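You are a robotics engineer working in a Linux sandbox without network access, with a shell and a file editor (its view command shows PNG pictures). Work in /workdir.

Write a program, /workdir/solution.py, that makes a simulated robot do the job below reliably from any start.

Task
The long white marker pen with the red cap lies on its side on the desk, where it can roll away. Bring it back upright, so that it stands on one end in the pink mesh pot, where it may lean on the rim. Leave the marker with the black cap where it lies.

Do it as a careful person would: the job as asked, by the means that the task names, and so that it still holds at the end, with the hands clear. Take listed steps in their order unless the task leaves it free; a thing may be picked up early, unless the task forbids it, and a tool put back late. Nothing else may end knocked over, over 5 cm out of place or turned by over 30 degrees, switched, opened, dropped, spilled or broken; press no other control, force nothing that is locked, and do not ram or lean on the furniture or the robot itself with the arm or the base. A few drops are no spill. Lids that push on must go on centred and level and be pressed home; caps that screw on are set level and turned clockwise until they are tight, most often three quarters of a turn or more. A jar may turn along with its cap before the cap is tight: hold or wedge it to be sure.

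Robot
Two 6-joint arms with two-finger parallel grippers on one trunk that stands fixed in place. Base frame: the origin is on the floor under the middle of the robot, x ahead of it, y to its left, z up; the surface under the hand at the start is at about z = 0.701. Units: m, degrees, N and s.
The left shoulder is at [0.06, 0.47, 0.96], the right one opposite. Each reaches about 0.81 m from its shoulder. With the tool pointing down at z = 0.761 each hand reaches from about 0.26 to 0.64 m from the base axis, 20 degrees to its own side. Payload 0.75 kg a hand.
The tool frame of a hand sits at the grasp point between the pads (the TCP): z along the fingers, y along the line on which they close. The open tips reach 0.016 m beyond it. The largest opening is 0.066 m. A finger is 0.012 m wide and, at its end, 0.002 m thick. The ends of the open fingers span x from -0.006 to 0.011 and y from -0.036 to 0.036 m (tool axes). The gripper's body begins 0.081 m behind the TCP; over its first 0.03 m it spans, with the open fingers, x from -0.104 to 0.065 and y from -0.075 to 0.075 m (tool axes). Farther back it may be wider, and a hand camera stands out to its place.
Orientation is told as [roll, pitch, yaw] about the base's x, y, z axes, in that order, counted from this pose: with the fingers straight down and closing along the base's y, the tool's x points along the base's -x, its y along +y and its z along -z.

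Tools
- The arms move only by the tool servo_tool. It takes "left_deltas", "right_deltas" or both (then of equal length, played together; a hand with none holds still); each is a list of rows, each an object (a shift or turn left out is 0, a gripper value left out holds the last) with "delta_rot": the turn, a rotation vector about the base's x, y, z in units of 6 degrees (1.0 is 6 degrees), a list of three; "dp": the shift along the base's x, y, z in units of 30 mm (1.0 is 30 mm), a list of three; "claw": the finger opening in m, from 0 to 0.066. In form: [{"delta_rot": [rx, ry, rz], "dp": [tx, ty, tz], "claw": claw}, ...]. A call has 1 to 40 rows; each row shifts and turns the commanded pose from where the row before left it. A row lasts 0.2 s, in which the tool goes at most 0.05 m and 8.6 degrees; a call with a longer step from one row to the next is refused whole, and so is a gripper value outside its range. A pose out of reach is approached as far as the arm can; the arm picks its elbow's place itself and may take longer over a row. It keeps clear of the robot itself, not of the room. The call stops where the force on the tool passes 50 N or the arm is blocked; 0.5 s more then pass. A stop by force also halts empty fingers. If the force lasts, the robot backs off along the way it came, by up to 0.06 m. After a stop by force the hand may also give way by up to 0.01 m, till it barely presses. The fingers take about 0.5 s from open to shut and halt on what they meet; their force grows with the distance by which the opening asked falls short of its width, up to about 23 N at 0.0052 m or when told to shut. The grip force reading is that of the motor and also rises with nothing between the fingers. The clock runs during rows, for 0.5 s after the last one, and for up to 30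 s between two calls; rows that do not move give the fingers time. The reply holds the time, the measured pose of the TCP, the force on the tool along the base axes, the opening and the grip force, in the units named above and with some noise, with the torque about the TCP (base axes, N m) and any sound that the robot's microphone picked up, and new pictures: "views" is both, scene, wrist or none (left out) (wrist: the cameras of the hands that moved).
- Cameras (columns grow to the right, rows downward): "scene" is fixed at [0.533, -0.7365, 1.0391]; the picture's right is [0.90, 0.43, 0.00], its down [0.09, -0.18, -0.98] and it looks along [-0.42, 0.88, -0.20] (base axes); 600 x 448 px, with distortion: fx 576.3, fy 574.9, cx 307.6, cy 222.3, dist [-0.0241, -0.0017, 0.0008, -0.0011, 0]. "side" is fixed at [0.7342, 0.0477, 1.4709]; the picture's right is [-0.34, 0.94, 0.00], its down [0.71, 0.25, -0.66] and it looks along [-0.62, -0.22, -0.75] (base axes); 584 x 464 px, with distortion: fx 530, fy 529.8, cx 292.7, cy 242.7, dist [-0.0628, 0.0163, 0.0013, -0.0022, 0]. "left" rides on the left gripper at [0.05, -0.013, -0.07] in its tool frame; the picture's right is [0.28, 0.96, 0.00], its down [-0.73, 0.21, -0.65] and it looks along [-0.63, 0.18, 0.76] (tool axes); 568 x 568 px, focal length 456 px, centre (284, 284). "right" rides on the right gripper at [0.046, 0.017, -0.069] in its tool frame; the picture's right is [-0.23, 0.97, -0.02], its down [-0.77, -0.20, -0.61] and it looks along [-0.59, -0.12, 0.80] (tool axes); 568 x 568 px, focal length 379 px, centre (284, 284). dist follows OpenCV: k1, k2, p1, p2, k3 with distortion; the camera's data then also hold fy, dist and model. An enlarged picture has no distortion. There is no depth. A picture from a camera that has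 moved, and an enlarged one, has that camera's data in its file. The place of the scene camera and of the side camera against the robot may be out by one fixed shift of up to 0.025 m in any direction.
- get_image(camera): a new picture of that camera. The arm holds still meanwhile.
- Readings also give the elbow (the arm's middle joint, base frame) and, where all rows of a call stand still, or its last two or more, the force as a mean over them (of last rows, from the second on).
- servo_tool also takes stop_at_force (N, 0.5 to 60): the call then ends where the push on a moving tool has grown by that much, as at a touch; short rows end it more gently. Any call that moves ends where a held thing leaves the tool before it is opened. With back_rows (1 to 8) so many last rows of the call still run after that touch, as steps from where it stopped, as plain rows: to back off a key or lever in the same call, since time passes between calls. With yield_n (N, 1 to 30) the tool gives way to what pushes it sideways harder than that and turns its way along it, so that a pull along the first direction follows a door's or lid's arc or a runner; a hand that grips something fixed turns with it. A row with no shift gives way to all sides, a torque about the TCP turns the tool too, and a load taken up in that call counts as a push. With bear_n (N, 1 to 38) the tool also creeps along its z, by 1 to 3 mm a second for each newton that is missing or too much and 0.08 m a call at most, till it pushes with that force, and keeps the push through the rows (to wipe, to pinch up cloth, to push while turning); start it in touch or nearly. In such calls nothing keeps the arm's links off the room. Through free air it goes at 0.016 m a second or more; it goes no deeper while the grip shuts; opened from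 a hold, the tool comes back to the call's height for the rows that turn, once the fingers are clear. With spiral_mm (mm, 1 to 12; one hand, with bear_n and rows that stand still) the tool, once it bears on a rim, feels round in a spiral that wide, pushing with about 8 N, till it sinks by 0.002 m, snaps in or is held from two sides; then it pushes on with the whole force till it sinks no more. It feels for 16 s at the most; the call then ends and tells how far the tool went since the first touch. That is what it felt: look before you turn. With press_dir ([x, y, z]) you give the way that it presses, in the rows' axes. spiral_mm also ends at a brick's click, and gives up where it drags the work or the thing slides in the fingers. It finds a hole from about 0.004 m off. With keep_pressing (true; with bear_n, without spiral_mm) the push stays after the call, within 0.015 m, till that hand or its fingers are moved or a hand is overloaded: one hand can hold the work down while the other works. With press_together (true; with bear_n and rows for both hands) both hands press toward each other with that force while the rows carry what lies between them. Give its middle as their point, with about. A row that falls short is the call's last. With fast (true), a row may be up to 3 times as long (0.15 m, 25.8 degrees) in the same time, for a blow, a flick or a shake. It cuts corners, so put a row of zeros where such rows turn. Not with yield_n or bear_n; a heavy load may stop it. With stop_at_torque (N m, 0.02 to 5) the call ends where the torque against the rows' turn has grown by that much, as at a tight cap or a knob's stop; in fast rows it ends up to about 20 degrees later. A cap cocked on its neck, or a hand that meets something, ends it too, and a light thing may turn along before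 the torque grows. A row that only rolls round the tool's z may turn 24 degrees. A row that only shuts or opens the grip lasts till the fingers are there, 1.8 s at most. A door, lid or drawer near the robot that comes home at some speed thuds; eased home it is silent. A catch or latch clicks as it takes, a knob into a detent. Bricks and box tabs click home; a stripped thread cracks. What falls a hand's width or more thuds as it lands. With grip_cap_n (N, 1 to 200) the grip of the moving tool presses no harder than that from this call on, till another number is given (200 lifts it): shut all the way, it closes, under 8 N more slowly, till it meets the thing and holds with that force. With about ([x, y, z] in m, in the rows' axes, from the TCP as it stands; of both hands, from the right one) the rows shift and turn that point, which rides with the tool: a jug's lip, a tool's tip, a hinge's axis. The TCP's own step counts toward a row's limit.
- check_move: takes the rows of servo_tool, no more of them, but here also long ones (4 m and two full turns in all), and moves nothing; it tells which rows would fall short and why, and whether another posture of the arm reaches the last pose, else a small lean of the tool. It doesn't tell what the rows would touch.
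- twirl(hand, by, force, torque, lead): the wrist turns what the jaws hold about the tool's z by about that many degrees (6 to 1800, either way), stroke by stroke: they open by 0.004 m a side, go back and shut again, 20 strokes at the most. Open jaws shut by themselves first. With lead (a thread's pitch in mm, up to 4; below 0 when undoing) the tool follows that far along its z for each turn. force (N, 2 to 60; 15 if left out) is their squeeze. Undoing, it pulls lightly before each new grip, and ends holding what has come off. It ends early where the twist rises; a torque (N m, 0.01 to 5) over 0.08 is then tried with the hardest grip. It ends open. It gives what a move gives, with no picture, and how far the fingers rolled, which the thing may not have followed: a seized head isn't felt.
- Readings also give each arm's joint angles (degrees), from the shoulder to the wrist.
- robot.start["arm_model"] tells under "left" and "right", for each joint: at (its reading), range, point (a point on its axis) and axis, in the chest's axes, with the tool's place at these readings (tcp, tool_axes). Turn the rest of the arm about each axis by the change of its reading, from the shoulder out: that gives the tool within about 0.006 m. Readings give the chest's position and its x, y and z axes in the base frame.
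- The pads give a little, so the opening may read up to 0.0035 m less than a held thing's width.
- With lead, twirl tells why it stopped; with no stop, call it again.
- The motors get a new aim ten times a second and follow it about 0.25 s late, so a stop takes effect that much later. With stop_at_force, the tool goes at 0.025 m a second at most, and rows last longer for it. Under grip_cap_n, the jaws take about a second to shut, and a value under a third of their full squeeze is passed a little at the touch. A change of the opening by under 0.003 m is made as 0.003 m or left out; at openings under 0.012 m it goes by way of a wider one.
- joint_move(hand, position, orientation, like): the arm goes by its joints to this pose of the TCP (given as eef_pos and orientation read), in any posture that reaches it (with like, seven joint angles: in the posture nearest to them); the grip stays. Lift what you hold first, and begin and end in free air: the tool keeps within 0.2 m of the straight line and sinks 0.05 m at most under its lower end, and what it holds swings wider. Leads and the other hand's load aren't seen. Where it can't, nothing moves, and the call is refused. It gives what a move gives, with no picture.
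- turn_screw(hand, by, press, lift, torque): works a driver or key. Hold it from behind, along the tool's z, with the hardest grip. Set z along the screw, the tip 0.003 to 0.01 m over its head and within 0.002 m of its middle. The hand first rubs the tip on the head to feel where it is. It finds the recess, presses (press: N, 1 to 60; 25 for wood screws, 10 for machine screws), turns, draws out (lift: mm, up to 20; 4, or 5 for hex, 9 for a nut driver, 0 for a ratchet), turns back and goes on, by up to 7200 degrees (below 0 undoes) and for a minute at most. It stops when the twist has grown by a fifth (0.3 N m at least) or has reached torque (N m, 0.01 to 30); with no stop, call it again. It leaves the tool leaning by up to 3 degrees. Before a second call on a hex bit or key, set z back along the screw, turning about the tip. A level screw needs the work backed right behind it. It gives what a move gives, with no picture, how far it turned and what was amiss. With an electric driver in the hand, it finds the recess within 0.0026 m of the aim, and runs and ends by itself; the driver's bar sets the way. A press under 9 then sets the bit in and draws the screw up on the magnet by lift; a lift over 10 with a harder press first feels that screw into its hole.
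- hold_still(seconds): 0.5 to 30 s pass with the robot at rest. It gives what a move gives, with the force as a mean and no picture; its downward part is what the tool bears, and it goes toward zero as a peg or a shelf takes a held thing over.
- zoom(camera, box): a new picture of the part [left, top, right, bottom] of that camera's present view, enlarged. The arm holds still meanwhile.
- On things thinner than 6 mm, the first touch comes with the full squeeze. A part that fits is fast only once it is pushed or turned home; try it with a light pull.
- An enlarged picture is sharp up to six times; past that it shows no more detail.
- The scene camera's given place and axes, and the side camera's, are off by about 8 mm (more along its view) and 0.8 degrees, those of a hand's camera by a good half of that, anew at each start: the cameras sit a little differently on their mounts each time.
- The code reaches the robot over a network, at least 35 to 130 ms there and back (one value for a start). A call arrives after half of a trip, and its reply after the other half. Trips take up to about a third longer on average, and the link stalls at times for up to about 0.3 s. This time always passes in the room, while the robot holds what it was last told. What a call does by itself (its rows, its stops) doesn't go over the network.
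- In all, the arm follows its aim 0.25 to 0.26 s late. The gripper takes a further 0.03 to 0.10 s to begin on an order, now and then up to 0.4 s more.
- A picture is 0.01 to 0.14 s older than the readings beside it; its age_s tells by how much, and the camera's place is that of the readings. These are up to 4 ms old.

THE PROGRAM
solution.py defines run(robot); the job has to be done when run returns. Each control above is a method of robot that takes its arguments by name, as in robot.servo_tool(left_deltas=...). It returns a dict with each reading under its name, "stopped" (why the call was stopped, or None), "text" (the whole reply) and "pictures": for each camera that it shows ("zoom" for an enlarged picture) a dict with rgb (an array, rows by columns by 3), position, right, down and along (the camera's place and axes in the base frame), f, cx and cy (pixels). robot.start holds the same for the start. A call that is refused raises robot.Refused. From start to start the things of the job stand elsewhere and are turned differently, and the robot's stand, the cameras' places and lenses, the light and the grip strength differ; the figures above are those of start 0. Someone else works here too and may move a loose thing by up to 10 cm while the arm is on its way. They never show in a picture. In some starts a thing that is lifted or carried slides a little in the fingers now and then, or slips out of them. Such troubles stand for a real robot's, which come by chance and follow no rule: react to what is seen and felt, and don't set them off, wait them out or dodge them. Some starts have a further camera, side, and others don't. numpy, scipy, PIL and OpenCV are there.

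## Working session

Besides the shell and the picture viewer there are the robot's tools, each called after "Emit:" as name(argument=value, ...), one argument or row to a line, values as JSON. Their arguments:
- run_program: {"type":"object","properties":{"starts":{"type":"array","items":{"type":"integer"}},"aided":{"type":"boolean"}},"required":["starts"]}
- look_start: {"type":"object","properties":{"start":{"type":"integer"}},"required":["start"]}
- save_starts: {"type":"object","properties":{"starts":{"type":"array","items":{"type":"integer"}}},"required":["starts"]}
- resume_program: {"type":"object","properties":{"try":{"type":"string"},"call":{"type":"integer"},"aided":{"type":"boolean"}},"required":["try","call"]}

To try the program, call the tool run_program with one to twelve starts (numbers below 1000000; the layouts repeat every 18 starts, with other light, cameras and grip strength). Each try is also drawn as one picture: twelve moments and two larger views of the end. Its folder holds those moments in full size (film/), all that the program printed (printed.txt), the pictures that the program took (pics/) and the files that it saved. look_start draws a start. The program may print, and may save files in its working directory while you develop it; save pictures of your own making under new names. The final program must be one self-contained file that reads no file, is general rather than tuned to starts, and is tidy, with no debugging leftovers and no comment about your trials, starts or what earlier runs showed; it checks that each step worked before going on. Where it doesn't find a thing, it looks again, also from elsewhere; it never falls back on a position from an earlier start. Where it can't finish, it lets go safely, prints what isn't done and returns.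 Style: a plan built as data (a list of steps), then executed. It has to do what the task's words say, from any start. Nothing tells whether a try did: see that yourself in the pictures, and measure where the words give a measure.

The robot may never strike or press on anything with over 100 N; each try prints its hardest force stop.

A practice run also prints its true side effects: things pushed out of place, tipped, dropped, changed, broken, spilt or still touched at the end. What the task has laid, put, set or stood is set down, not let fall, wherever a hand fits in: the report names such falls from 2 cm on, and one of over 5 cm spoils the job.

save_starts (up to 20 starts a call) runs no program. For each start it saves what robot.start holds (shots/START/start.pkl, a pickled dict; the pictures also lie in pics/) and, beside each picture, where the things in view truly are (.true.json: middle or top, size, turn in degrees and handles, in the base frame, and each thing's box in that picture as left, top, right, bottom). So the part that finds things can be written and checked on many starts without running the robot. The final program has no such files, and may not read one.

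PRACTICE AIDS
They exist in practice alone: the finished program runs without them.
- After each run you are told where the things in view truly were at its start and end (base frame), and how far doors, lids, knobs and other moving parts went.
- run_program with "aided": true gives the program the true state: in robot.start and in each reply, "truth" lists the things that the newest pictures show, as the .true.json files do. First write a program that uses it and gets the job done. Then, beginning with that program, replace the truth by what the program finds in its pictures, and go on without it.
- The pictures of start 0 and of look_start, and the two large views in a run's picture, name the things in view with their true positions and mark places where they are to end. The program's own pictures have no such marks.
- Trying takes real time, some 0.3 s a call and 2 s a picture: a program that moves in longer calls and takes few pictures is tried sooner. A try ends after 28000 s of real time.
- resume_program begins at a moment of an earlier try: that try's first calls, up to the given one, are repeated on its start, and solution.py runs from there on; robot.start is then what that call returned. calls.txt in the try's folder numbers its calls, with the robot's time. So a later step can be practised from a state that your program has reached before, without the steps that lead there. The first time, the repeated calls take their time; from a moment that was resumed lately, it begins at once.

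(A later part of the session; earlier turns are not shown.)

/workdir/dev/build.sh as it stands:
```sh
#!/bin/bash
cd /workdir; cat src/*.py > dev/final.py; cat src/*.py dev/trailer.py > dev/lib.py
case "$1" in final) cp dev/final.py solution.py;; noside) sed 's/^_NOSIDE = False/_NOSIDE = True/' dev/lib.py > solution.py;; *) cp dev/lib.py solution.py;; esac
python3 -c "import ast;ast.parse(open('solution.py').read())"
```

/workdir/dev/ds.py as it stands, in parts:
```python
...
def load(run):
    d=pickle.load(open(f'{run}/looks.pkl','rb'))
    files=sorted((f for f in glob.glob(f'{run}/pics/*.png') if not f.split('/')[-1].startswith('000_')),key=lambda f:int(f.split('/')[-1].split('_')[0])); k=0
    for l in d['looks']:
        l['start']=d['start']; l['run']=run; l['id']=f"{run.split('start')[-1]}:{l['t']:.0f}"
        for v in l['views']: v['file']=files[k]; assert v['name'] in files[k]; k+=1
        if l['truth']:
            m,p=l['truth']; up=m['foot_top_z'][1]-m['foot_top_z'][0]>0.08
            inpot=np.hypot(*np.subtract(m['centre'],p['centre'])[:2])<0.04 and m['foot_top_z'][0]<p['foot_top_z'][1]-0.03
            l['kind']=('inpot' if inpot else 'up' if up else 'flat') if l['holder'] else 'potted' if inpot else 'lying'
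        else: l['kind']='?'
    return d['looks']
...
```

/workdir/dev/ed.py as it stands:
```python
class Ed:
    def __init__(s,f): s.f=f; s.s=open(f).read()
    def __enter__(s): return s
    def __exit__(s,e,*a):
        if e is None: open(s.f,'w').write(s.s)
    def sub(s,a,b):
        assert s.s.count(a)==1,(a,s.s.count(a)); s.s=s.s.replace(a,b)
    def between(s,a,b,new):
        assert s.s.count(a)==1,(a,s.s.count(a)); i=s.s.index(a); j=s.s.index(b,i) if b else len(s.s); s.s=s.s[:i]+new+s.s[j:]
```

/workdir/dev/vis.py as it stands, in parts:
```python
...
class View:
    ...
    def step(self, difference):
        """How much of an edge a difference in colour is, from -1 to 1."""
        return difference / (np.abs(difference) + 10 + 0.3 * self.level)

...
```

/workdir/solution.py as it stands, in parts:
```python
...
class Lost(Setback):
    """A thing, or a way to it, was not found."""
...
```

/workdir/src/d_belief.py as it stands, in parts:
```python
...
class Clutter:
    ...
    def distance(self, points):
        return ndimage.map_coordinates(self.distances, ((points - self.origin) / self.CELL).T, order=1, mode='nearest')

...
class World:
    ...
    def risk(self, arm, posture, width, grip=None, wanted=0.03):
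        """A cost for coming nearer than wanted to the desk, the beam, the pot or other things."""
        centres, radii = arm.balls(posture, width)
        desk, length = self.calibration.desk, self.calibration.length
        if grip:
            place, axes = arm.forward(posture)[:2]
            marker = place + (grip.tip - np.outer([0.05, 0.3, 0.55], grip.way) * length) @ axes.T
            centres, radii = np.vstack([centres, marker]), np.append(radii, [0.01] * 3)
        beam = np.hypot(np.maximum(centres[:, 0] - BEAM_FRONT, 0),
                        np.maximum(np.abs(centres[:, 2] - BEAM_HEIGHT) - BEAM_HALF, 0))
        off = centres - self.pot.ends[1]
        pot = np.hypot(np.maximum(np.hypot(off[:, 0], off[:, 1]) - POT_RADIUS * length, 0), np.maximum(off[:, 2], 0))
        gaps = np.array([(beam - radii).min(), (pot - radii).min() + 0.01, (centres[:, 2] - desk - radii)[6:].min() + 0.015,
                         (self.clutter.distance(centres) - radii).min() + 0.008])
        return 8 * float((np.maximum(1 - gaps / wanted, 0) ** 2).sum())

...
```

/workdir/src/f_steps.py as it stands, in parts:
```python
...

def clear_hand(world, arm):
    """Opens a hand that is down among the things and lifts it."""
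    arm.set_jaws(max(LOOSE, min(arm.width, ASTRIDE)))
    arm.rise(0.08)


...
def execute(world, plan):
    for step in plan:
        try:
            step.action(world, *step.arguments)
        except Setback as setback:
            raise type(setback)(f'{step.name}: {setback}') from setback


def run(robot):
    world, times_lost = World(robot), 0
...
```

```bash
cd /workdir && PYTHONPATH=dev python3 - <<'EOF'
from ed import Ed
with Ed('src/d_belief.py') as e:
    e.sub('''        gaps = np.array([(beam - radii).min(), (pot - radii).min() + 0.01, (centres[:, 2] - desk - radii)[6:].min() + 0.015,
                         (self.clutter.distance(centres) - radii).min() + 0.008])''','''        gaps = np.array([(beam - radii).min(), (pot - radii).min() + 0.01,
                         (centres[:, 2] - desk - radii)[6:].min() + 0.015,
                         (self.clutter.distance(centres) - radii).min() + 0.008])''')
with Ed('src/f_steps.py') as e:
    e.sub('''            raise type(setback)(f'{step.name}: {setback}') from setback
''','''            raise type(setback)(f'{step.name}: {setback}') from setback
        except (world.robot.Refused, np.linalg.LinAlgError) as error:
            raise Lost(f'{step.name}: {error}') from error
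''')
    e.sub('def clear_hand(world, arm):','def clear_hand(_world, arm):')
EOF
dev/build.sh final && grep -c "harness\|truth\|pickle" solution.py; md5sum solution.py; cp -r src dev/src_v3
```

```text
0
f6d2a77b396b13ab9fab6df3acfc5c05  solution.py
```

Emit:
run_program(
  starts=[100,101,102,103,104,105,106,107,108,109,110,111],
)

```text
start 100: the program ran to its end; ended at 154 s after 161 calls; force stops 0; side effects: none; picture: runs/015_start100/film.png
truly, at the start (base frame, m): marker pen middle [0.367, 0.098, 0.808], turned 37.0 degrees; pen pot middle [0.449, -0.118, 0.848], turned -38.0 degrees; cream mount board blank middle [0.541, -0.232, 0.799], turned -147.0 degrees; marker pen middle [0.557, 0.084, 0.808], turned -92.0 degrees
truly, at the end (base frame, m): marker pen middle [0.447, -0.117, 0.871], turned 20.0 degrees; pen pot middle [0.449, -0.118, 0.848], turned -38.0 degrees; cream mount board blank middle [0.541, -0.232, 0.799], turned -147.0 degrees
truly, parts that move: plotter front door turns from 0 (shut) to 106 (open) degrees: -0 at the start, -0 to -0 on the way, -0 at the end; plotter start button slides from 0 (shut) to 2 (open) mm: -0 at the start, -0 to -0 on the way, -0 at the end; plotter power button slides from 0 (shut) to 2 (open) mm: -0 at the start, -0 to -0 on the way, -0 at the end; plotter unload button slides from 0 (shut) to 2 (open) mm: -0 at the start, -0 to -0 on the way, -0 at the end; plotter top lid turns from 0 (shut) to 100 (open) degrees: -0 at the start, -0 to -0 on the way, -0 at the end
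Setback - lift it: stopped in row 4 (left hand): the held thing left the tool; the commanded pose is now the measured one
Setback - lift it: stopped in row 4 (left hand): the held thing left the tool; the commanded pose is now the measured one
Done: the red marker stands in the pot.

start 101: the program ran to its end; ended at 74 s after 83 calls; force stops 0; side effects: none; picture: runs/015_start101/film.png
truly, at the start (base frame, m): marker pen middle [0.312, 0.043, 0.728], turned -88.0 degrees; pen pot middle [0.406, -0.066, 0.767], turned 82.0 degrees; cream mount board blank middle [0.487, -0.19, 0.72], turned -136.0 degrees; marker pen middle [0.485, 0.082, 0.728], turned -90.0 degrees; plotter start button middle [0.63, -0.094, 0.776], slid to -0.0 (shut 0.0, open 0.002); plotter unload button middle [0.651, -0.11, 0.794], slid to -0.0 (shut 0.0, open 0.002); glue stick middle [0.631, -0.267, 0.764], turned 172.0 degrees; plotter power button middle [0.654, -0.083, 0.794], slid to -0.0 (shut 0.0, open 0.002); blue plotter pen middle [0.662, -0.202, 0.766], turned -95.0 degrees; red plotter pen middle [0.665, -0.173, 0.766], turned -95.0 degrees; blue mount board blank middle [0.545, -0.352, 0.72], turned -92.0 degrees; star gift tag middle [0.485, -0.422, 0.72], turned -108.0 degrees; plotter pen stand middle [0.664, -0.187, 0.738], turned -95.0 degrees; plotter front door middle [0.672, 0.225, 0.823], turned to -0.0 degrees (shut 0.0, open 106.0); pink board offcut middle [0.546, -0.459, 0.72], turned -61.0 degrees; heart gift tag middle [0.452, -0.499, 0.72], turned -74.0 degrees
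truly, at the end (base frame, m): marker pen middle [0.41, -0.064, 0.789], turned -13.0 degrees; pen pot middle [0.406, -0.066, 0.767], turned 82.0 degrees; cream mount board blank middle [0.487, -0.19, 0.72], turned -136.0 degrees; star gift tag middle [0.485, -0.422, 0.72], turned -108.0 degrees; heart gift tag middle [0.452, -0.499, 0.72], turned -74.0 degrees
truly, parts that move: plotter start button slides from 0 (shut) to 2 (open) mm: -0 at the start, -0 to -0 on the way, -0 at the end; plotter unload button slides from 0 (shut) to 2 (open) mm: -0 at the start, -0 to -0 on the way, -0 at the end; plotter power button slides from 0 (shut) to 2 (open) mm: -0 at the start, -0 to -0 on the way, -0 at the end; plotter front door turns from 0 (shut) to 106 (open) degrees: -0 at the start, -0 to -0 on the way, -0 at the end; big sticker maker crank turns from 0 (shut) to 360 (open) degrees: 0 at the start, 0 to 0 on the way, 0 at the end
Done: the red marker stands in the pot.

start 102: the program ran to its end; ended at 74 s after 84 calls; force stops 0; side effects: none; picture: runs/015_start102/film.png
truly, at the start (base frame, m): marker pen middle [0.351, 0.138, 0.795], turned -155.0 degrees; pen pot middle [0.37, -0.106, 0.835], turned -159.0 degrees; marker pen middle [0.562, 0.108, 0.795], turned -89.0 degrees; cream mount board blank middle [0.602, -0.195, 0.786], turned -106.0 degrees
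truly, at the end (base frame, m): marker pen middle [0.37, -0.105, 0.858], turned -83.0 degrees; pen pot middle [0.37, -0.106, 0.835], turned -159.0 degrees
truly, parts that move: plotter start button slides from 0 (shut) to 2 (open) mm: -0 at the start, -0 to -0 on the way, -0 at the end; plotter unload button slides from 0 (shut) to 2 (open) mm: -0 at the start, -0 to -0 on the way, -0 at the end; plotter power button slides from 0 (shut) to 2 (open) mm: -0 at the start, -0 to -0 on the way, -0 at the end
Done: the red marker stands in the pot.

start 103: the program ran to its end; ended at 100 s after 101 calls; force stops 0; side effects: none; picture: runs/015_start103/film.png
truly, at the start (base frame, m): marker pen middle [0.329, 0.062, 0.711], turned 81.0 degrees; pen pot middle [0.445, -0.092, 0.751], turned 17.0 degrees; cream mount board blank middle [0.545, -0.195, 0.703], turned -62.0 degrees
truly, at the end (base frame, m): marker pen middle [0.444, -0.091, 0.774], turned -26.0 degrees; pen pot middle [0.445, -0.092, 0.751], turned 17.0 degrees
truly, parts that move: plotter front door turns from 0 (shut) to 106 (open) degrees: -0 at the start, -0 to -0 on the way, -0 at the end; plotter start button slides from 0 (shut) to 2 (open) mm: -0 at the start, -0 to -0 on the way, -0 at the end; plotter power button slides from 0 (shut) to 2 (open) mm: -0 at the start, -0 to -0 on the way, -0 at the end; plotter unload button slides from 0 (shut) to 2 (open) mm: -0 at the start, -0 to -0 on the way, -0 at the end
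Setback - lower the fingers around it: the marker is not where the plan had it
Done: the red marker stands in the pot.

start 104: the program ran to its end; ended at 95 s after 102 calls; force stops 0; side effects: none; picture: runs/015_start104/film.png
truly, at the start (base frame, m): marker pen middle [0.308, -0.028, 0.725], turned -29.0 degrees; pen pot middle [0.326, -0.216, 0.762], turned 30.0 degrees; marker pen middle [0.501, 0.024, 0.725], turned -96.0 degrees; star gift tag middle [0.401, -0.48, 0.717], turned -75.0 degrees; blue mount board blank middle [0.479, -0.428, 0.717], turned -110.0 degrees; cream mount board blank middle [0.527, -0.282, 0.717], turned -81.0 degrees; heart gift tag middle [0.413, -0.532, 0.717], turned -111.0 degrees; glue bottle middle [0.607, -0.369, 0.799], turned 116.0 degrees; leaf gift tag middle [0.417, -0.576, 0.717], turned -117.0 degrees; plotter start button middle [0.628, -0.162, 0.772], slid to -0.0 (shut 0.0, open 0.002); blue plotter pen middle [0.654, -0.276, 0.763], turned -110.0 degrees; moon gift tag middle [0.399, -0.624, 0.717], turned -146.0 degrees; plotter unload button middle [0.646, -0.179, 0.791], slid to -0.0 (shut 0.0, open 0.002); plotter power button middle [0.652, -0.153, 0.791], slid to -0.0 (shut 0.0, open 0.002); red plotter pen middle [0.664, -0.25, 0.763], turned -110.0 degrees
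truly, at the end (base frame, m): marker pen middle [0.322, -0.219, 0.783], turned 122.0 degrees; pen pot middle [0.326, -0.216, 0.762], turned 30.0 degrees; star gift tag middle [0.401, -0.48, 0.717], turned -75.0 degrees; blue mount board blank middle [0.479, -0.428, 0.717], turned -110.0 degrees; cream mount board blank middle [0.527, -0.282, 0.717], turned -81.0 degrees; heart gift tag middle [0.413, -0.532, 0.717], turned -111.0 degrees
truly, parts that move: plotter start button slides from 0 (shut) to 2 (open) mm: -0 at the start, -0 to -0 on the way, -0 at the end; plotter unload button slides from 0 (shut) to 2 (open) mm: -0 at the start, -0 to -0 on the way, -0 at the end; plotter power button slides from 0 (shut) to 2 (open) mm: -0 at the start, -0 to -0 on the way, -0 at the end; plotter front door turns from 0 (shut) to 106 (open) degrees: -0 at the start, -0 to -0 on the way, -0 at the end
Done: the red marker stands in the pot.

start 105: the program ran to its end; ended at 166 s after 163 calls; force stops 0; side effects: none; picture: runs/015_start105/film.png
truly, at the start (base frame, m): marker pen middle [0.359, 0.129, 0.71], turned -15.0 degrees; pen pot middle [0.47, -0.088, 0.745], turned 154.0 degrees; cream mount board blank middle [0.534, -0.214, 0.703], turned -33.0 degrees; marker pen middle [0.558, 0.063, 0.71], turned -91.0 degrees
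truly, at the end (base frame, m): marker pen middle [0.467, -0.085, 0.765], turned -55.0 degrees; pen pot middle [0.47, -0.088, 0.745], turned 154.0 degrees; cream mount board blank middle [0.534, -0.214, 0.703], turned -33.0 degrees
truly, parts that move: plotter front door turns from 0 (shut) to 106 (open) degrees: -0 at the start, -0 to -0 on the way, -0 at the end; plotter start button slides from 0 (shut) to 2 (open) mm: -0 at the start, -0 to -0 on the way, -0 at the end; plotter power button slides from 0 (shut) to 2 (open) mm: -0 at the start, -0 to -0 on the way, -0 at the end; plotter unload button slides from 0 (shut) to 2 (open) mm: -0 at the start, -0 to -0 on the way, -0 at the end; plotter top lid turns from 0 (shut) to 100 (open) degrees: -0 at the start, -0 to -0 on the way, -0 at the end
Setback - lower the fingers around it: the marker is not where the plan had it
Done: the red marker stands in the pot.

start 106: the program ran to its end; ended at 72 s after 87 calls; force stops 0; side effects: none; picture: runs/015_start106/film.png
truly, at the start (base frame, m): marker pen middle [0.329, 0.093, 0.737], turned -64.0 degrees; pen pot middle [0.406, -0.124, 0.778], turned 153.0 degrees; marker pen middle [0.485, 0.101, 0.737], turned -87.0 degrees; cream mount board blank middle [0.55, -0.207, 0.729], turned -115.0 degrees; blue mount board blank middle [0.526, -0.32, 0.729], turned -125.0 degrees; plotter front door middle [0.666, 0.256, 0.833], turned to -0.0 degrees (shut 0.0, open 106.0); star gift tag middle [0.482, -0.422, 0.729], turned -79.0 degrees; plotter unload button middle [0.663, -0.083, 0.804], slid to -0.0 (shut 0.0, open 0.002); plotter start button middle [0.641, -0.068, 0.785], slid to -0.0 (shut 0.0, open 0.002); glue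 bottle middle [0.648, -0.366, 0.813], turned -48.0 degrees; plotter power button middle [0.664, -0.056, 0.804], slid to -0.0 (shut 0.0, open 0.002); red plotter pen middle [0.676, -0.15, 0.775], turned -45.0 degrees; blue plotter pen middle [0.696, -0.17, 0.775], turned -45.0 degrees
truly, at the end (base frame, m): marker pen middle [0.4, -0.128, 0.801], turned -48.0 degrees; pen pot middle [0.406, -0.124, 0.778], turned 153.0 degrees; star gift tag middle [0.482, -0.422, 0.729], turned -79.0 degrees; blue mount board blank middle [0.526, -0.32, 0.729], turned -125.0 degrees
truly, parts that move: plotter front door turns from 0 (shut) to 106 (open) degrees: -0 at the start, -0 to -0 on the way, -0 at the end; plotter unload button slides from 0 (shut) to 2 (open) mm: -0 at the start, -0 to -0 on the way, -0 at the end; plotter start button slides from 0 (shut) to 2 (open) mm: -0 at the start, -0 to -0 on the way, -0 at the end; plotter power button slides from 0 (shut) to 2 (open) mm: -0 at the start, -0 to -0 on the way, -0 at the end
Done: the red marker stands in the pot.

start 107: the program ran to its end; ended at 114 s after 120 calls; force stops 0; side effects: none; picture: runs/015_start107/film.png
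truly, at the start (base frame, m): marker pen middle [0.435, 0.008, 0.809], turned -96.0 degrees; pen pot middle [0.533, -0.193, 0.848], turned -108.0 degrees; cream mount board blank middle [0.607, -0.313, 0.8], turned -87.0 degrees; blue mount board blank middle [0.612, -0.422, 0.8], turned -86.0 degrees; star gift tag middle [0.537, -0.523, 0.8], turned -106.0 degrees; heart gift tag middle [0.565, -0.563, 0.8], turned -87.0 degrees; marker pen middle [0.586, 0.047, 0.809], turned -92.0 degrees; pink board offcut middle [0.624, -0.545, 0.8], turned 17.0 degrees; blue plotter pen middle [0.774, -0.277, 0.851], turned -143.0 degrees; plotter start button middle [0.742, -0.151, 0.862], slid to -0.0 (shut 0.0, open 0.002); plotter unload button middle [0.764, -0.169, 0.882], slid to -0.0 (shut 0.0, open 0.002); glue stick middle [0.678, -0.069, 0.847], turned 46.0 degrees; plotter power button middle [0.768, -0.14, 0.882], slid to -0.0 (shut 0.0, open 0.002); red plotter pen middle [0.799, -0.258, 0.851], turned -143.0 degrees
truly, at the end (base frame, m): marker pen middle [0.533, -0.193, 0.87], turned -41.0 degrees; pen pot middle [0.534, -0.194, 0.848], turned -107.0 degrees
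truly, parts that move: plotter start button slides from 0 (shut) to 2 (open) mm: -0 at the start, -0 to -0 on the way, -0 at the end; plotter unload button slides from 0 (shut) to 2 (open) mm: -0 at the start, -0 to -0 on the way, -0 at the end; plotter power button slides from 0 (shut) to 2 (open) mm: -0 at the start, -0 to -0 on the way, -0 at the end; plotter front door turns from 0 (shut) to 106 (open) degrees: -0 at the start, -0 to -0 on the way, -0 at the end
Setback - lift it: stopped in row 4 (right hand): the held thing left the tool; the commanded pose is now the measured one
Done: the red marker stands in the pot.

start 108: the program ran to its end; ended at 303 s after 319 calls; force stops 0; side effects: none; picture: runs/015_start108/film.png
truly, at the start (base frame, m): marker pen middle [0.36, 0.074, 0.709], turned -124.0 degrees; pen pot middle [0.286, -0.215, 0.745], turned 150.0 degrees; plotter unload button middle [0.511, -0.321, 0.774], slid to -0.0 (shut 0.0, open 0.002); plotter power button middle [0.529, -0.303, 0.774], slid to -0.0 (shut 0.0, open 0.002); plotter start button middle [0.505, -0.297, 0.756], slid to -0.0 (shut 0.0, open 0.002); blue plotter pen middle [0.473, -0.41, 0.746], turned -141.0 degrees; red plotter pen middle [0.495, -0.392, 0.746], turned -141.0 degrees; cream mount board blank middle [0.365, -0.35, 0.701], turned -115.0 degrees; plotter pen stand middle [0.484, -0.401, 0.719], turned -141.0 degrees; marker pen middle [0.5, -0.074, 0.709], turned -129.0 degrees; blue mount board blank middle [0.274, -0.456, 0.701], turned -142.0 degrees; star gift tag middle [0.155, -0.419, 0.701], turned -130.0 degrees; pink board offcut middle [0.266, -0.585, 0.701], turned -94.0 degrees; plotter front door middle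 [0.73, -0.079, 0.801], turned to -0.0 degrees (shut 0.0, open 106.0); heart gift tag middle [0.126, -0.491, 0.701], turned -100.0 degrees; glue bottle middle [0.708, 0.18, 0.782], turned 53.0 degrees
truly, at the end (base frame, m): marker pen middle [0.284, -0.213, 0.765], turned -114.0 degrees; pen pot middle [0.286, -0.215, 0.745], turned 150.0 degrees; cream mount board blank middle [0.365, -0.35, 0.701], turned -115.0 degrees; star gift tag middle [0.155, -0.419, 0.701], turned -130.0 degrees; plotter unload button middle [0.511, -0.321, 0.774], slid to -0.0 (shut 0.0, open 0.002); blue mount board blank middle [0.274, -0.456, 0.701], turned -142.0 degrees; plotter start button middle [0.505, -0.297, 0.756], slid to -0.0 (shut 0.0, open 0.002); blue plotter pen middle [0.473, -0.41, 0.746], turned -141.0 degrees; plotter power button middle [0.529, -0.303, 0.774], slid to -0.0 (shut 0.0, open 0.002); red plotter pen middle [0.495, -0.392, 0.746], turned -141.0 degrees; heart gift tag middle [0.126, -0.491, 0.701], turned -100.0 degrees; plotter pen stand middle [0.484, -0.401, 0.719], turned -141.0 degrees; leaf gift tag middle [0.134, -0.55, 0.701], turned -150.0 degrees; pink board offcut middle [0.266, -0.585, 0.701], turned -94.0 degrees
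truly, parts that move: plotter unload button slides from 0 (shut) to 2 (open) mm: -0 at the start, -0 to -0 on the way, -0 at the end; plotter power button slides from 0 (shut) to 2 (open) mm: -0 at the start, -0 to -0 on the way, -0 at the end; plotter start button slides from 0 (shut) to 2 (open) mm: -0 at the start, -0 to -0 on the way, -0 at the end; plotter front door turns from 0 (shut) to 106 (open) degrees: -0 at the start, -0 to -0 on the way, -0 at the end; embossing press front tray turns from -90 (shut) to 0 (open) degrees: 0 at the start, 0 to 0 on the way, 0 at the end; embossing folder lid turns from 0 (shut) to 178 (open) degrees: -0 at the start, -0 to -0 on the way, -0 at the end; plotter top lid turns from 0 (shut) to 100 (open) degrees: -0 at the start, -0 to -0 on the way, -0 at the end
Setback - lower the fingers around it: the marker is not where the plan had it
Setback - lift it: the marker is not between the fingers
Setback - carry the marker upright over the pot: stopped in row 9 (left hand): the held thing left the tool; the commanded pose is now the measured one
Done: the red marker stands in the pot.

start 109: the program ran to its end; ended at 94 s after 106 calls; force stops 0; side effects: none; picture: runs/015_start109/film.png
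truly, at the start (base frame, m): marker pen middle [0.285, 0.158, 0.809], turned -54.0 degrees; pen pot middle [0.453, -0.162, 0.85], turned 36.0 degrees; marker pen middle [0.554, 0.149, 0.809], turned -88.0 degrees; cream mount board blank middle [0.628, -0.183, 0.801], turned -73.0 degrees
truly, at the end (base frame, m): marker pen middle [0.452, -0.164, 0.874], turned -94.0 degrees; pen pot middle [0.453, -0.162, 0.85], turned 36.0 degrees
truly, parts that move: plotter start button slides from 0 (shut) to 2 (open) mm: -0 at the start, -0 to -0 on the way, -0 at the end; plotter power button slides from 0 (shut) to 2 (open) mm: -0 at the start, -0 to -0 on the way, -0 at the end; plotter unload button slides from 0 (shut) to 2 (open) mm: -0 at the start, -0 to -0 on the way, -0 at the end
Setback - lower the fingers around it: the marker is not where the plan had it
Done: the red marker stands in the pot.

start 110: the program ran to its end; ended at 70 s after 80 calls; force stops 0; side effects: none; picture: runs/015_start110/film.png
truly, at the start (base frame, m): marker pen middle [0.338, 0.164, 0.715], turned -107.0 degrees; pen pot middle [0.383, -0.061, 0.756], turned 74.0 degrees; cream mount board blank middle [0.516, -0.156, 0.707], turned -53.0 degrees; marker pen middle [0.495, 0.108, 0.715], turned -86.0 degrees; plotter start button middle [0.653, -0.055, 0.762], slid to -0.0 (shut 0.0, open 0.002); plotter unload button middle [0.674, -0.069, 0.781], slid to -0.0 (shut 0.0, open 0.002); plotter power button middle [0.675, -0.042, 0.781], slid to -0.0 (shut 0.0, open 0.002); blue plotter pen middle [0.692, -0.158, 0.753], turned -98.0 degrees; red plotter pen middle [0.696, -0.13, 0.753], turned -98.0 degrees
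truly, at the end (base frame, m): marker pen middle [0.383, -0.058, 0.779], turned -106.0 degrees; pen pot middle [0.383, -0.062, 0.756], turned 74.0 degrees; star gift tag middle [0.48, -0.411, 0.707], turned -99.0 degrees; glue stick middle [0.581, 0.311, 0.752], turned 34.0 degrees
truly, parts that move: plotter start button slides from 0 (shut) to 2 (open) mm: -0 at the start, -0 to -0 on the way, -0 at the end; plotter unload button slides from 0 (shut) to 2 (open) mm: -0 at the start, -0 to -0 on the way, -0 at the end; plotter power button slides from 0 (shut) to 2 (open) mm: -0 at the start, -0 to -0 on the way, -0 at the end; plotter front door turns from 0 (shut) to 106 (open) degrees: -0 at the start, -0 to -0 on the way, -0 at the end
Done: the red marker stands in the pot.

start 111: the program ran to its end; ended at 151 s after 173 calls; force stops 0; side effects: none; picture: runs/015_start111/film.png
truly, at the start (base frame, m): marker pen middle [0.383, 0.014, 0.723], turned 153.0 degrees; pen pot middle [0.38, -0.163, 0.763], turned 161.0 degrees; marker pen middle [0.541, 0.082, 0.723], turned -94.0 degrees; cream mount board blank middle [0.57, -0.194, 0.714], turned -114.0 degrees; blue mount board blank middle [0.517, -0.348, 0.714], turned -109.0 degrees; star gift tag middle [0.454, -0.452, 0.714], turned -94.0 degrees; plotter start button middle [0.673, -0.1, 0.769], slid to -0.0 (shut 0.0, open 0.002); plotter unload button middle [0.692, -0.116, 0.788], slid to -0.0 (shut 0.0, open 0.002); glue bottle middle [0.624, 0.248, 0.796], turned 134.0 degrees; plotter power button middle [0.697, -0.09, 0.788], slid to -0.0 (shut 0.0, open 0.002); blue plotter pen middle [0.712, -0.21, 0.76], turned -131.0 degrees; red plotter pen middle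 [0.731, -0.189, 0.76], turned -131.0 degrees; leaf gift tag middle [0.461, -0.53, 0.714], turned -35.0 degrees; heart gift tag middle [0.577, -0.471, 0.714], turned -142.0 degrees; plotter pen stand middle [0.721, -0.2, 0.733], turned -131.0 degrees
truly, at the end (base frame, m): marker pen middle [0.374, -0.16, 0.785], turned -80.0 degrees; pen pot middle [0.381, -0.163, 0.763], turned 161.0 degrees; star gift tag middle [0.454, -0.452, 0.714], turned -94.0 degrees; blue mount board blank middle [0.517, -0.348, 0.714], turned -109.0 degrees
truly, parts that move: plotter start button slides from 0 (shut) to 2 (open) mm: -0 at the start, -0 to -0 on the way, -0 at the end; plotter unload button slides from 0 (shut) to 2 (open) mm: -0 at the start, -0 to -0 on the way, -0 at the end; plotter power button slides from 0 (shut) to 2 (open) mm: -0 at the start, -0 to -0 on the way, -0 at the end; plotter front door turns from 0 (shut) to 106 (open) degrees: -0 at the start, -0 to -0 on the way, -0 at the end; plotter top lid turns from 0 (shut) to 100 (open) degrees: -0 at the start, -0 to -0 on the way, -0 at the end
Setback - lower the fingers around it: the marker is not where the plan had it
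Done: the red marker stands in the pot.
```

```bash
cd /workdir && ls runs/015_start108 runs/015_start108/film; ls runs/015_start108/pics | wc -l; head -c 1500 runs/015_start108/calls.txt; echo; grep -n "get_image.*scene\|stop" runs/015_start108/calls.txt | cut -c1-100 | tr '\n' ';'
```

```text
runs/015_start108:
calls.txt
film
film.png
pics
printed.txt
solution.py

runs/015_start108/film:
00_0s.png
01_29s.png
02_57s.png
03_77s.png
04_107s.png
05_138s.png
06_170s.png
07_204s.png
08_247s.png
09_268s.png
10_281s.png
11_303s.png
296
1 2.6 s servo_tool
2 4.6 s servo_tool
3 5.6 s hold_still
4 5.7 s get_image
5 5.8 s get_image
6 5.9 s get_image
7 5.9 s get_image
8 11.4 s servo_tool
9 15.2 s servo_tool
10 16.3 s hold_still
11 16.4 s get_image
12 16.5 s get_image
13 16.6 s get_image
14 16.6 s get_image
15 19.2 s servo_tool
16 20.0 s servo_tool
17 21.1 s hold_still
18 21.1 s get_image
19 21.2 s get_image
20 21.3 s get_image
21 21.3 s get_image
22 23.8 s servo_tool
23 25.4 s servo_tool
24 29.1 s servo_tool
25 31.8 s servo_tool
26 32.8 s hold_still
27 32.9 s get_image
28 33.0 s get_image
29 33.1 s get_image
30 33.1 s get_image
31 38.6 s servo_tool
32 41.6 s servo_tool
33 42.7 s hold_still
34 42.8 s get_image
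35 42.9 s get_image
36 42.9 s get_image
37 43.0 s get_image
38 45.5 s servo_tool
39 46.3 s servo_tool
40 47.4 s hold_still
41 47.4 s get_image
42 47.5 s get_image
43 47.6 s get_image
44 47.7 s get_image
45 49.9 s servo_tool
46 50.7 s servo_tool
47 51.5 s servo_tool
48 52.2 s servo_tool
49 53.0 s servo_tool
50 53.8 s servo_tool
51 55.6 s servo_tool
52 56.6 s hold_still
53 56.7 s get_image
54 56.8 s get_image
55 56.9 s get_image
56 56.9 s get_image
57 59.5 s servo_tool
58 60.6 s hold_still
59 60.6 s get_image
60 60.7 s get_image
61 60.8 s get_image
62 60.9 s get_image
63 63.9 s servo_tool
64 64.9 s hold_still
65 65.0 s get_image
66 65.1 s get_image
67 65.2 s get_image
68 65.3 s get_image
69 67.7 s servo_tool
70 68.7 s servo_tool
71 69.4 s servo_tool
72 70.2 s servo_tool
73 71.0 s servo_tool
74 71.8 s servo_too
```

View /workdir/runs/015_start108/film.png

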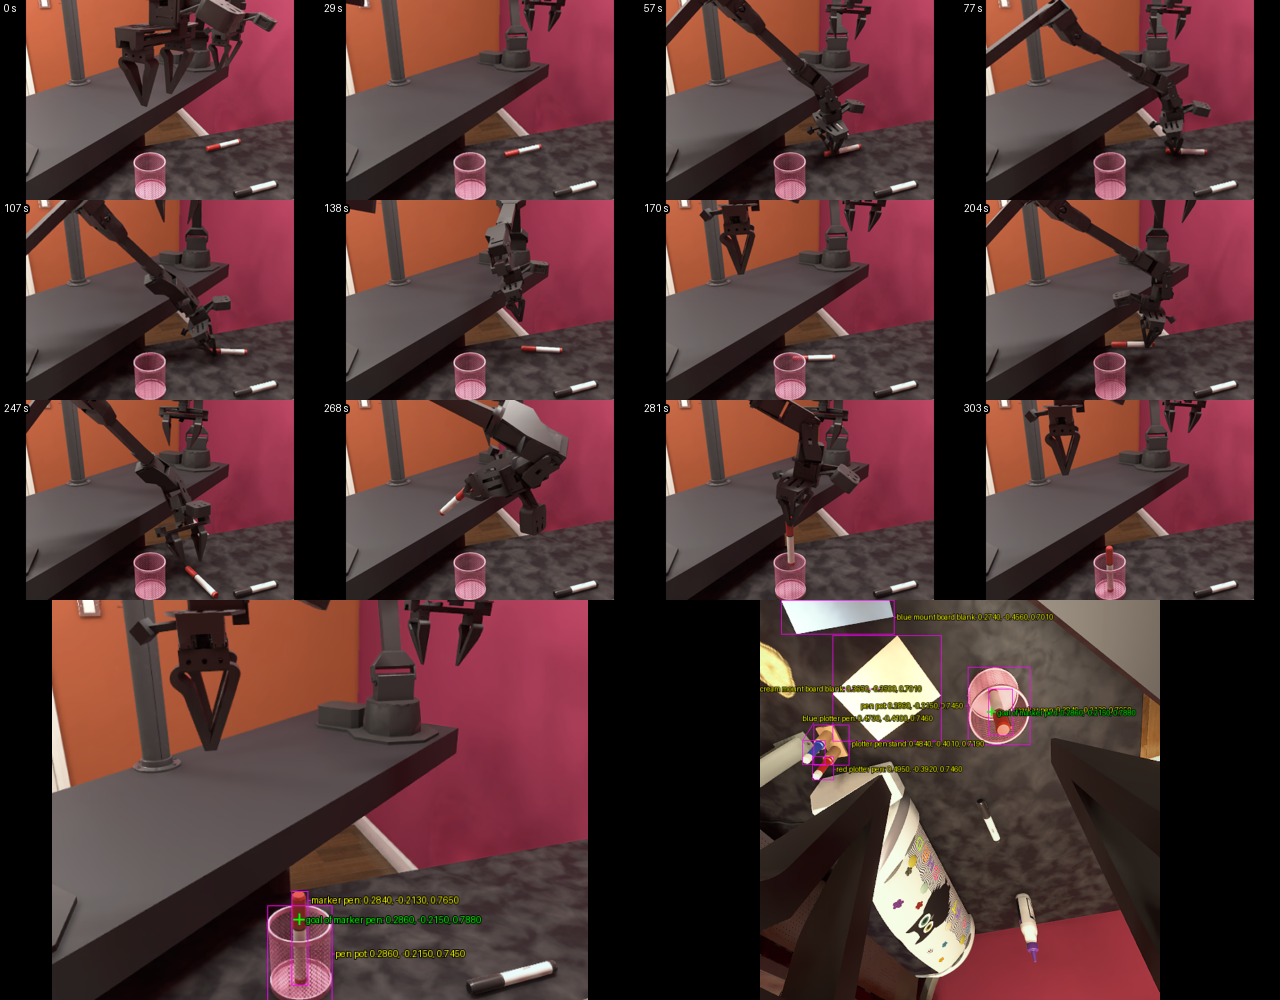

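```bash
cd /workdir && cat > dev/ut.py <<'EOF'
# dev/ut.py out size run t t ... : tiles pictures of an unaided run
import sys,glob,cv2,numpy as np
out,sz,run=sys.argv[1],int(sys.argv[2]),'runs/'+sys.argv[3]
files=sorted((f for f in glob.glob(f'{run}/pics/*.png') if not f.split('/')[-1].startswith('000_')),key=lambda f:int(f.split('/')[-1].split('_')[0]))
looks=[];k=0
for l in open(run+'/calls.txt'):
    p=l.split()
    if p[3]=='hold_still': looks.append((float(p[1]),[]))
    if p[3]=='get_image': looks[-1][1].append(files[k]); k+=1
print([t for t,_ in looks])
rows=[]
for a in sys.argv[4:]:
    t,fs=min(looks,key=lambda l:abs(l[0]-float(a))); ims=[]
    for f in fs:
        im=cv2.imread(f); h,w=im.shape[:2]; k=sz/max(h,w); im=cv2.resize(im,(int(w*k),int(h*k)),interpolation=cv2.INTER_AREA)
        c=np.zeros((sz,sz,3),np.uint8); c[:im.shape[0],:im.shape[1]]=im; cv2.putText(c,f"{t} {f.split('/')[-1]}",(4,16),0,0.5,(0,255,0),1); ims.append(c)
    rows.append(np.hstack(ims))
if rows: cv2.imwrite(out,np.vstack(rows))
EOF
python3 dev/ut.py /tmp/a.png 400 015_start108 106 110 200 204
```

```text
[5.6, 16.3, 21.1, 32.8, 42.7, 47.4, 56.6, 60.6, 64.9, 87.0, 97.0, 101.9, 112.2, 116.1, 127.3, 137.8, 142.7, 154.7, 158.6, 170.1, 183.2, 188.3, 199.6, 203.6, 208.9, 232.0, 242.3, 247.3, 257.0, 261.1, 268.2, 273.5, 277.1, 280.7, 292.6, 303.0]
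```

View /tmp/a.png

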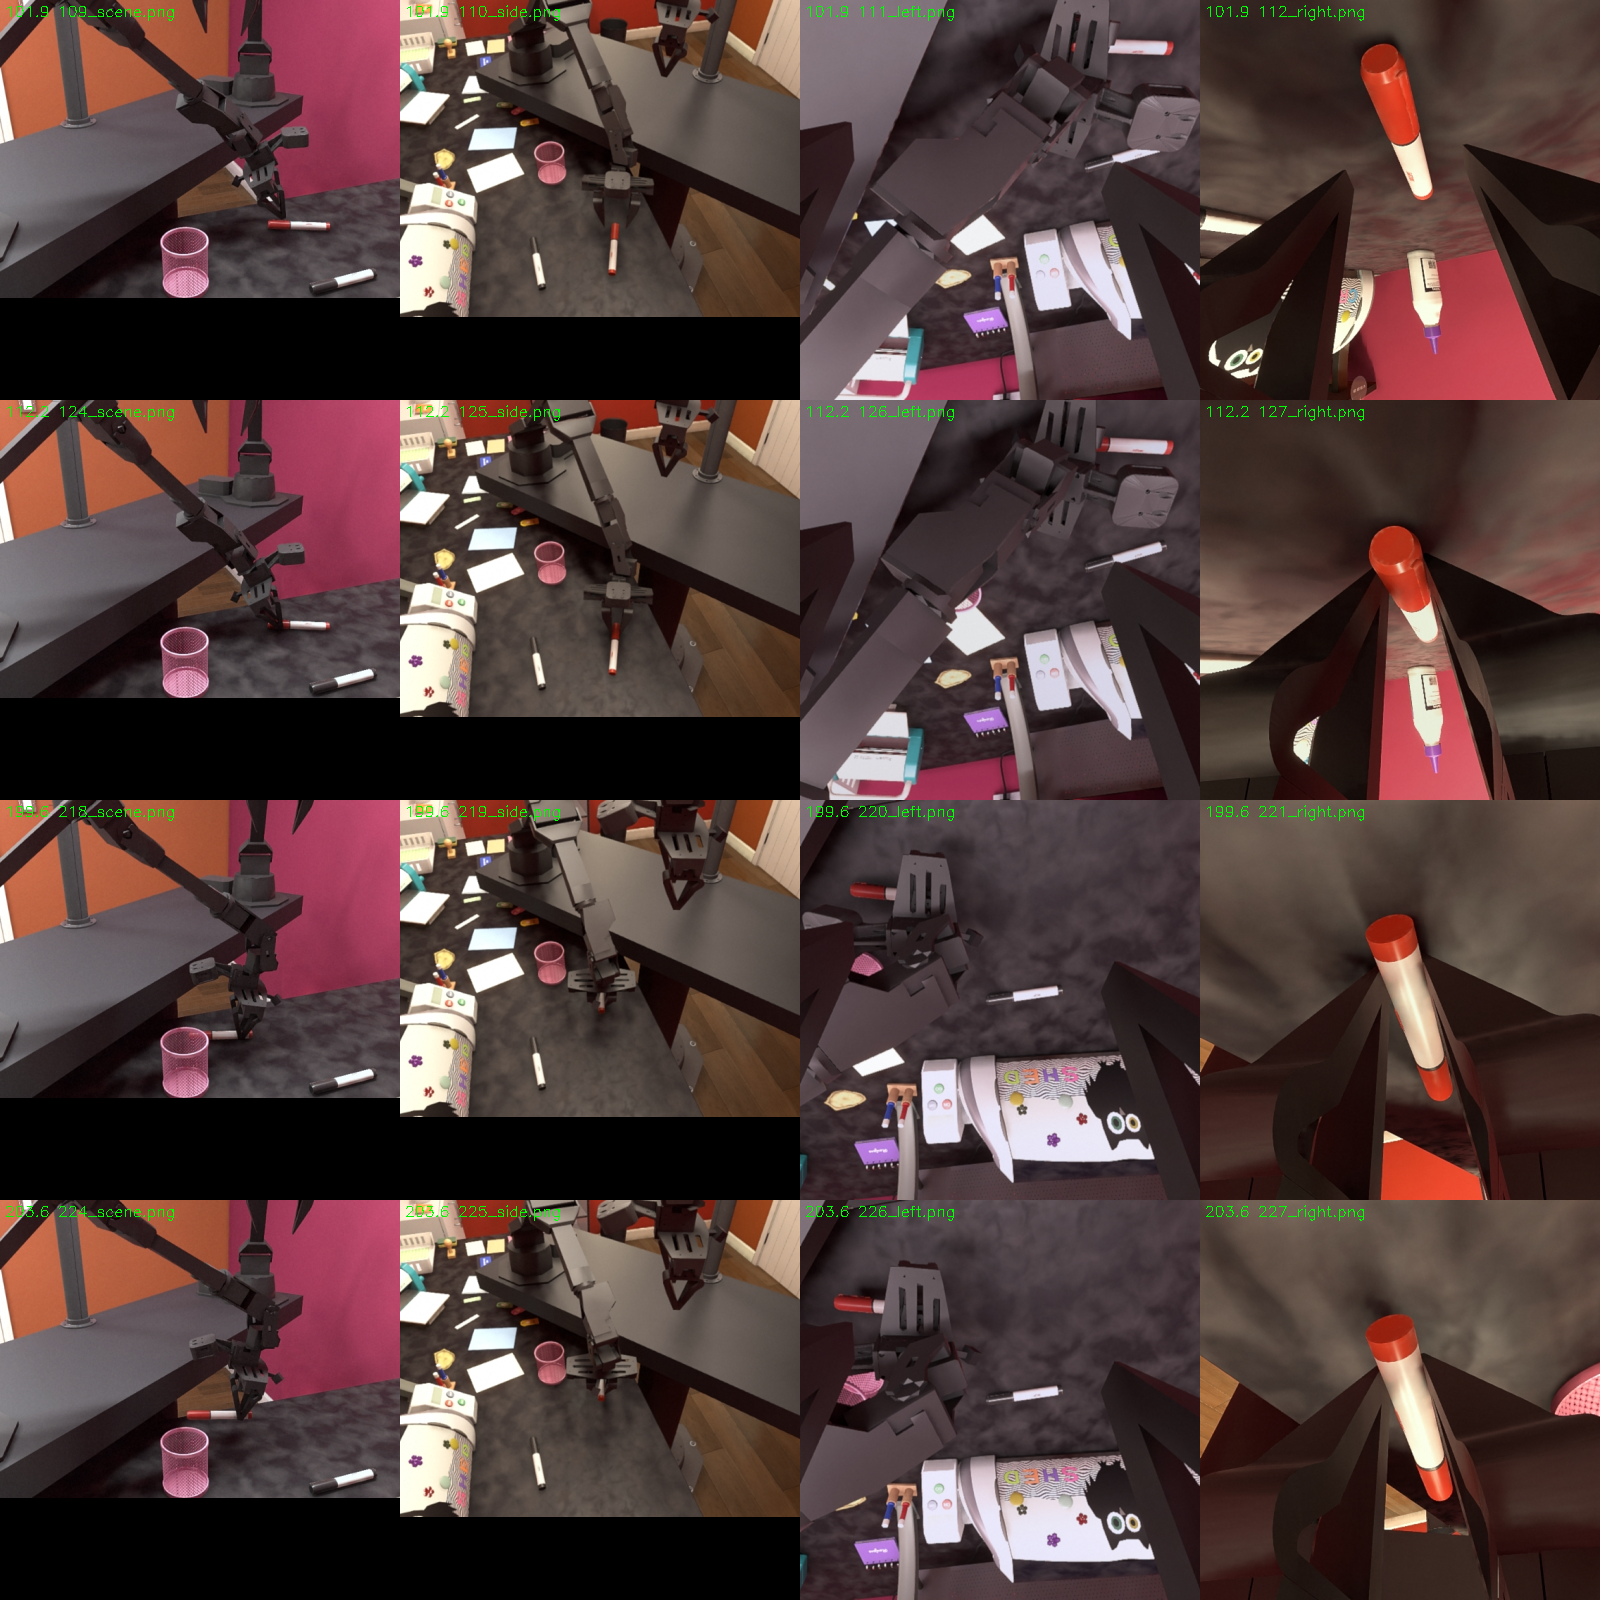

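```bash
cd /workdir && python3 dev/ut.py /tmp/a.png 400 015_start108 116.1 154.7 158.6 >/dev/null; awk '$2>108 && $2<120 || $2>150 && $2<166' runs/015_start108/calls.txt | grep -v get_image | tr '\n' ';'
```

```text
109 108.1 s servo_tool;110 108.9 s servo_tool;111 109.7 s servo_tool;112 111.1 s servo_tool;113 112.2 s hold_still;118 115.0 s servo_tool;119 116.1 s hold_still;124 118.9 s servo_tool;154 150.7 s servo_tool;155 151.5 s servo_tool;156 152.2 s servo_tool;157 153.6 s servo_tool;158 154.7 s hold_still;163 157.5 s servo_tool;164 158.6 s hold_still;169 162.9 s servo_tool;
```

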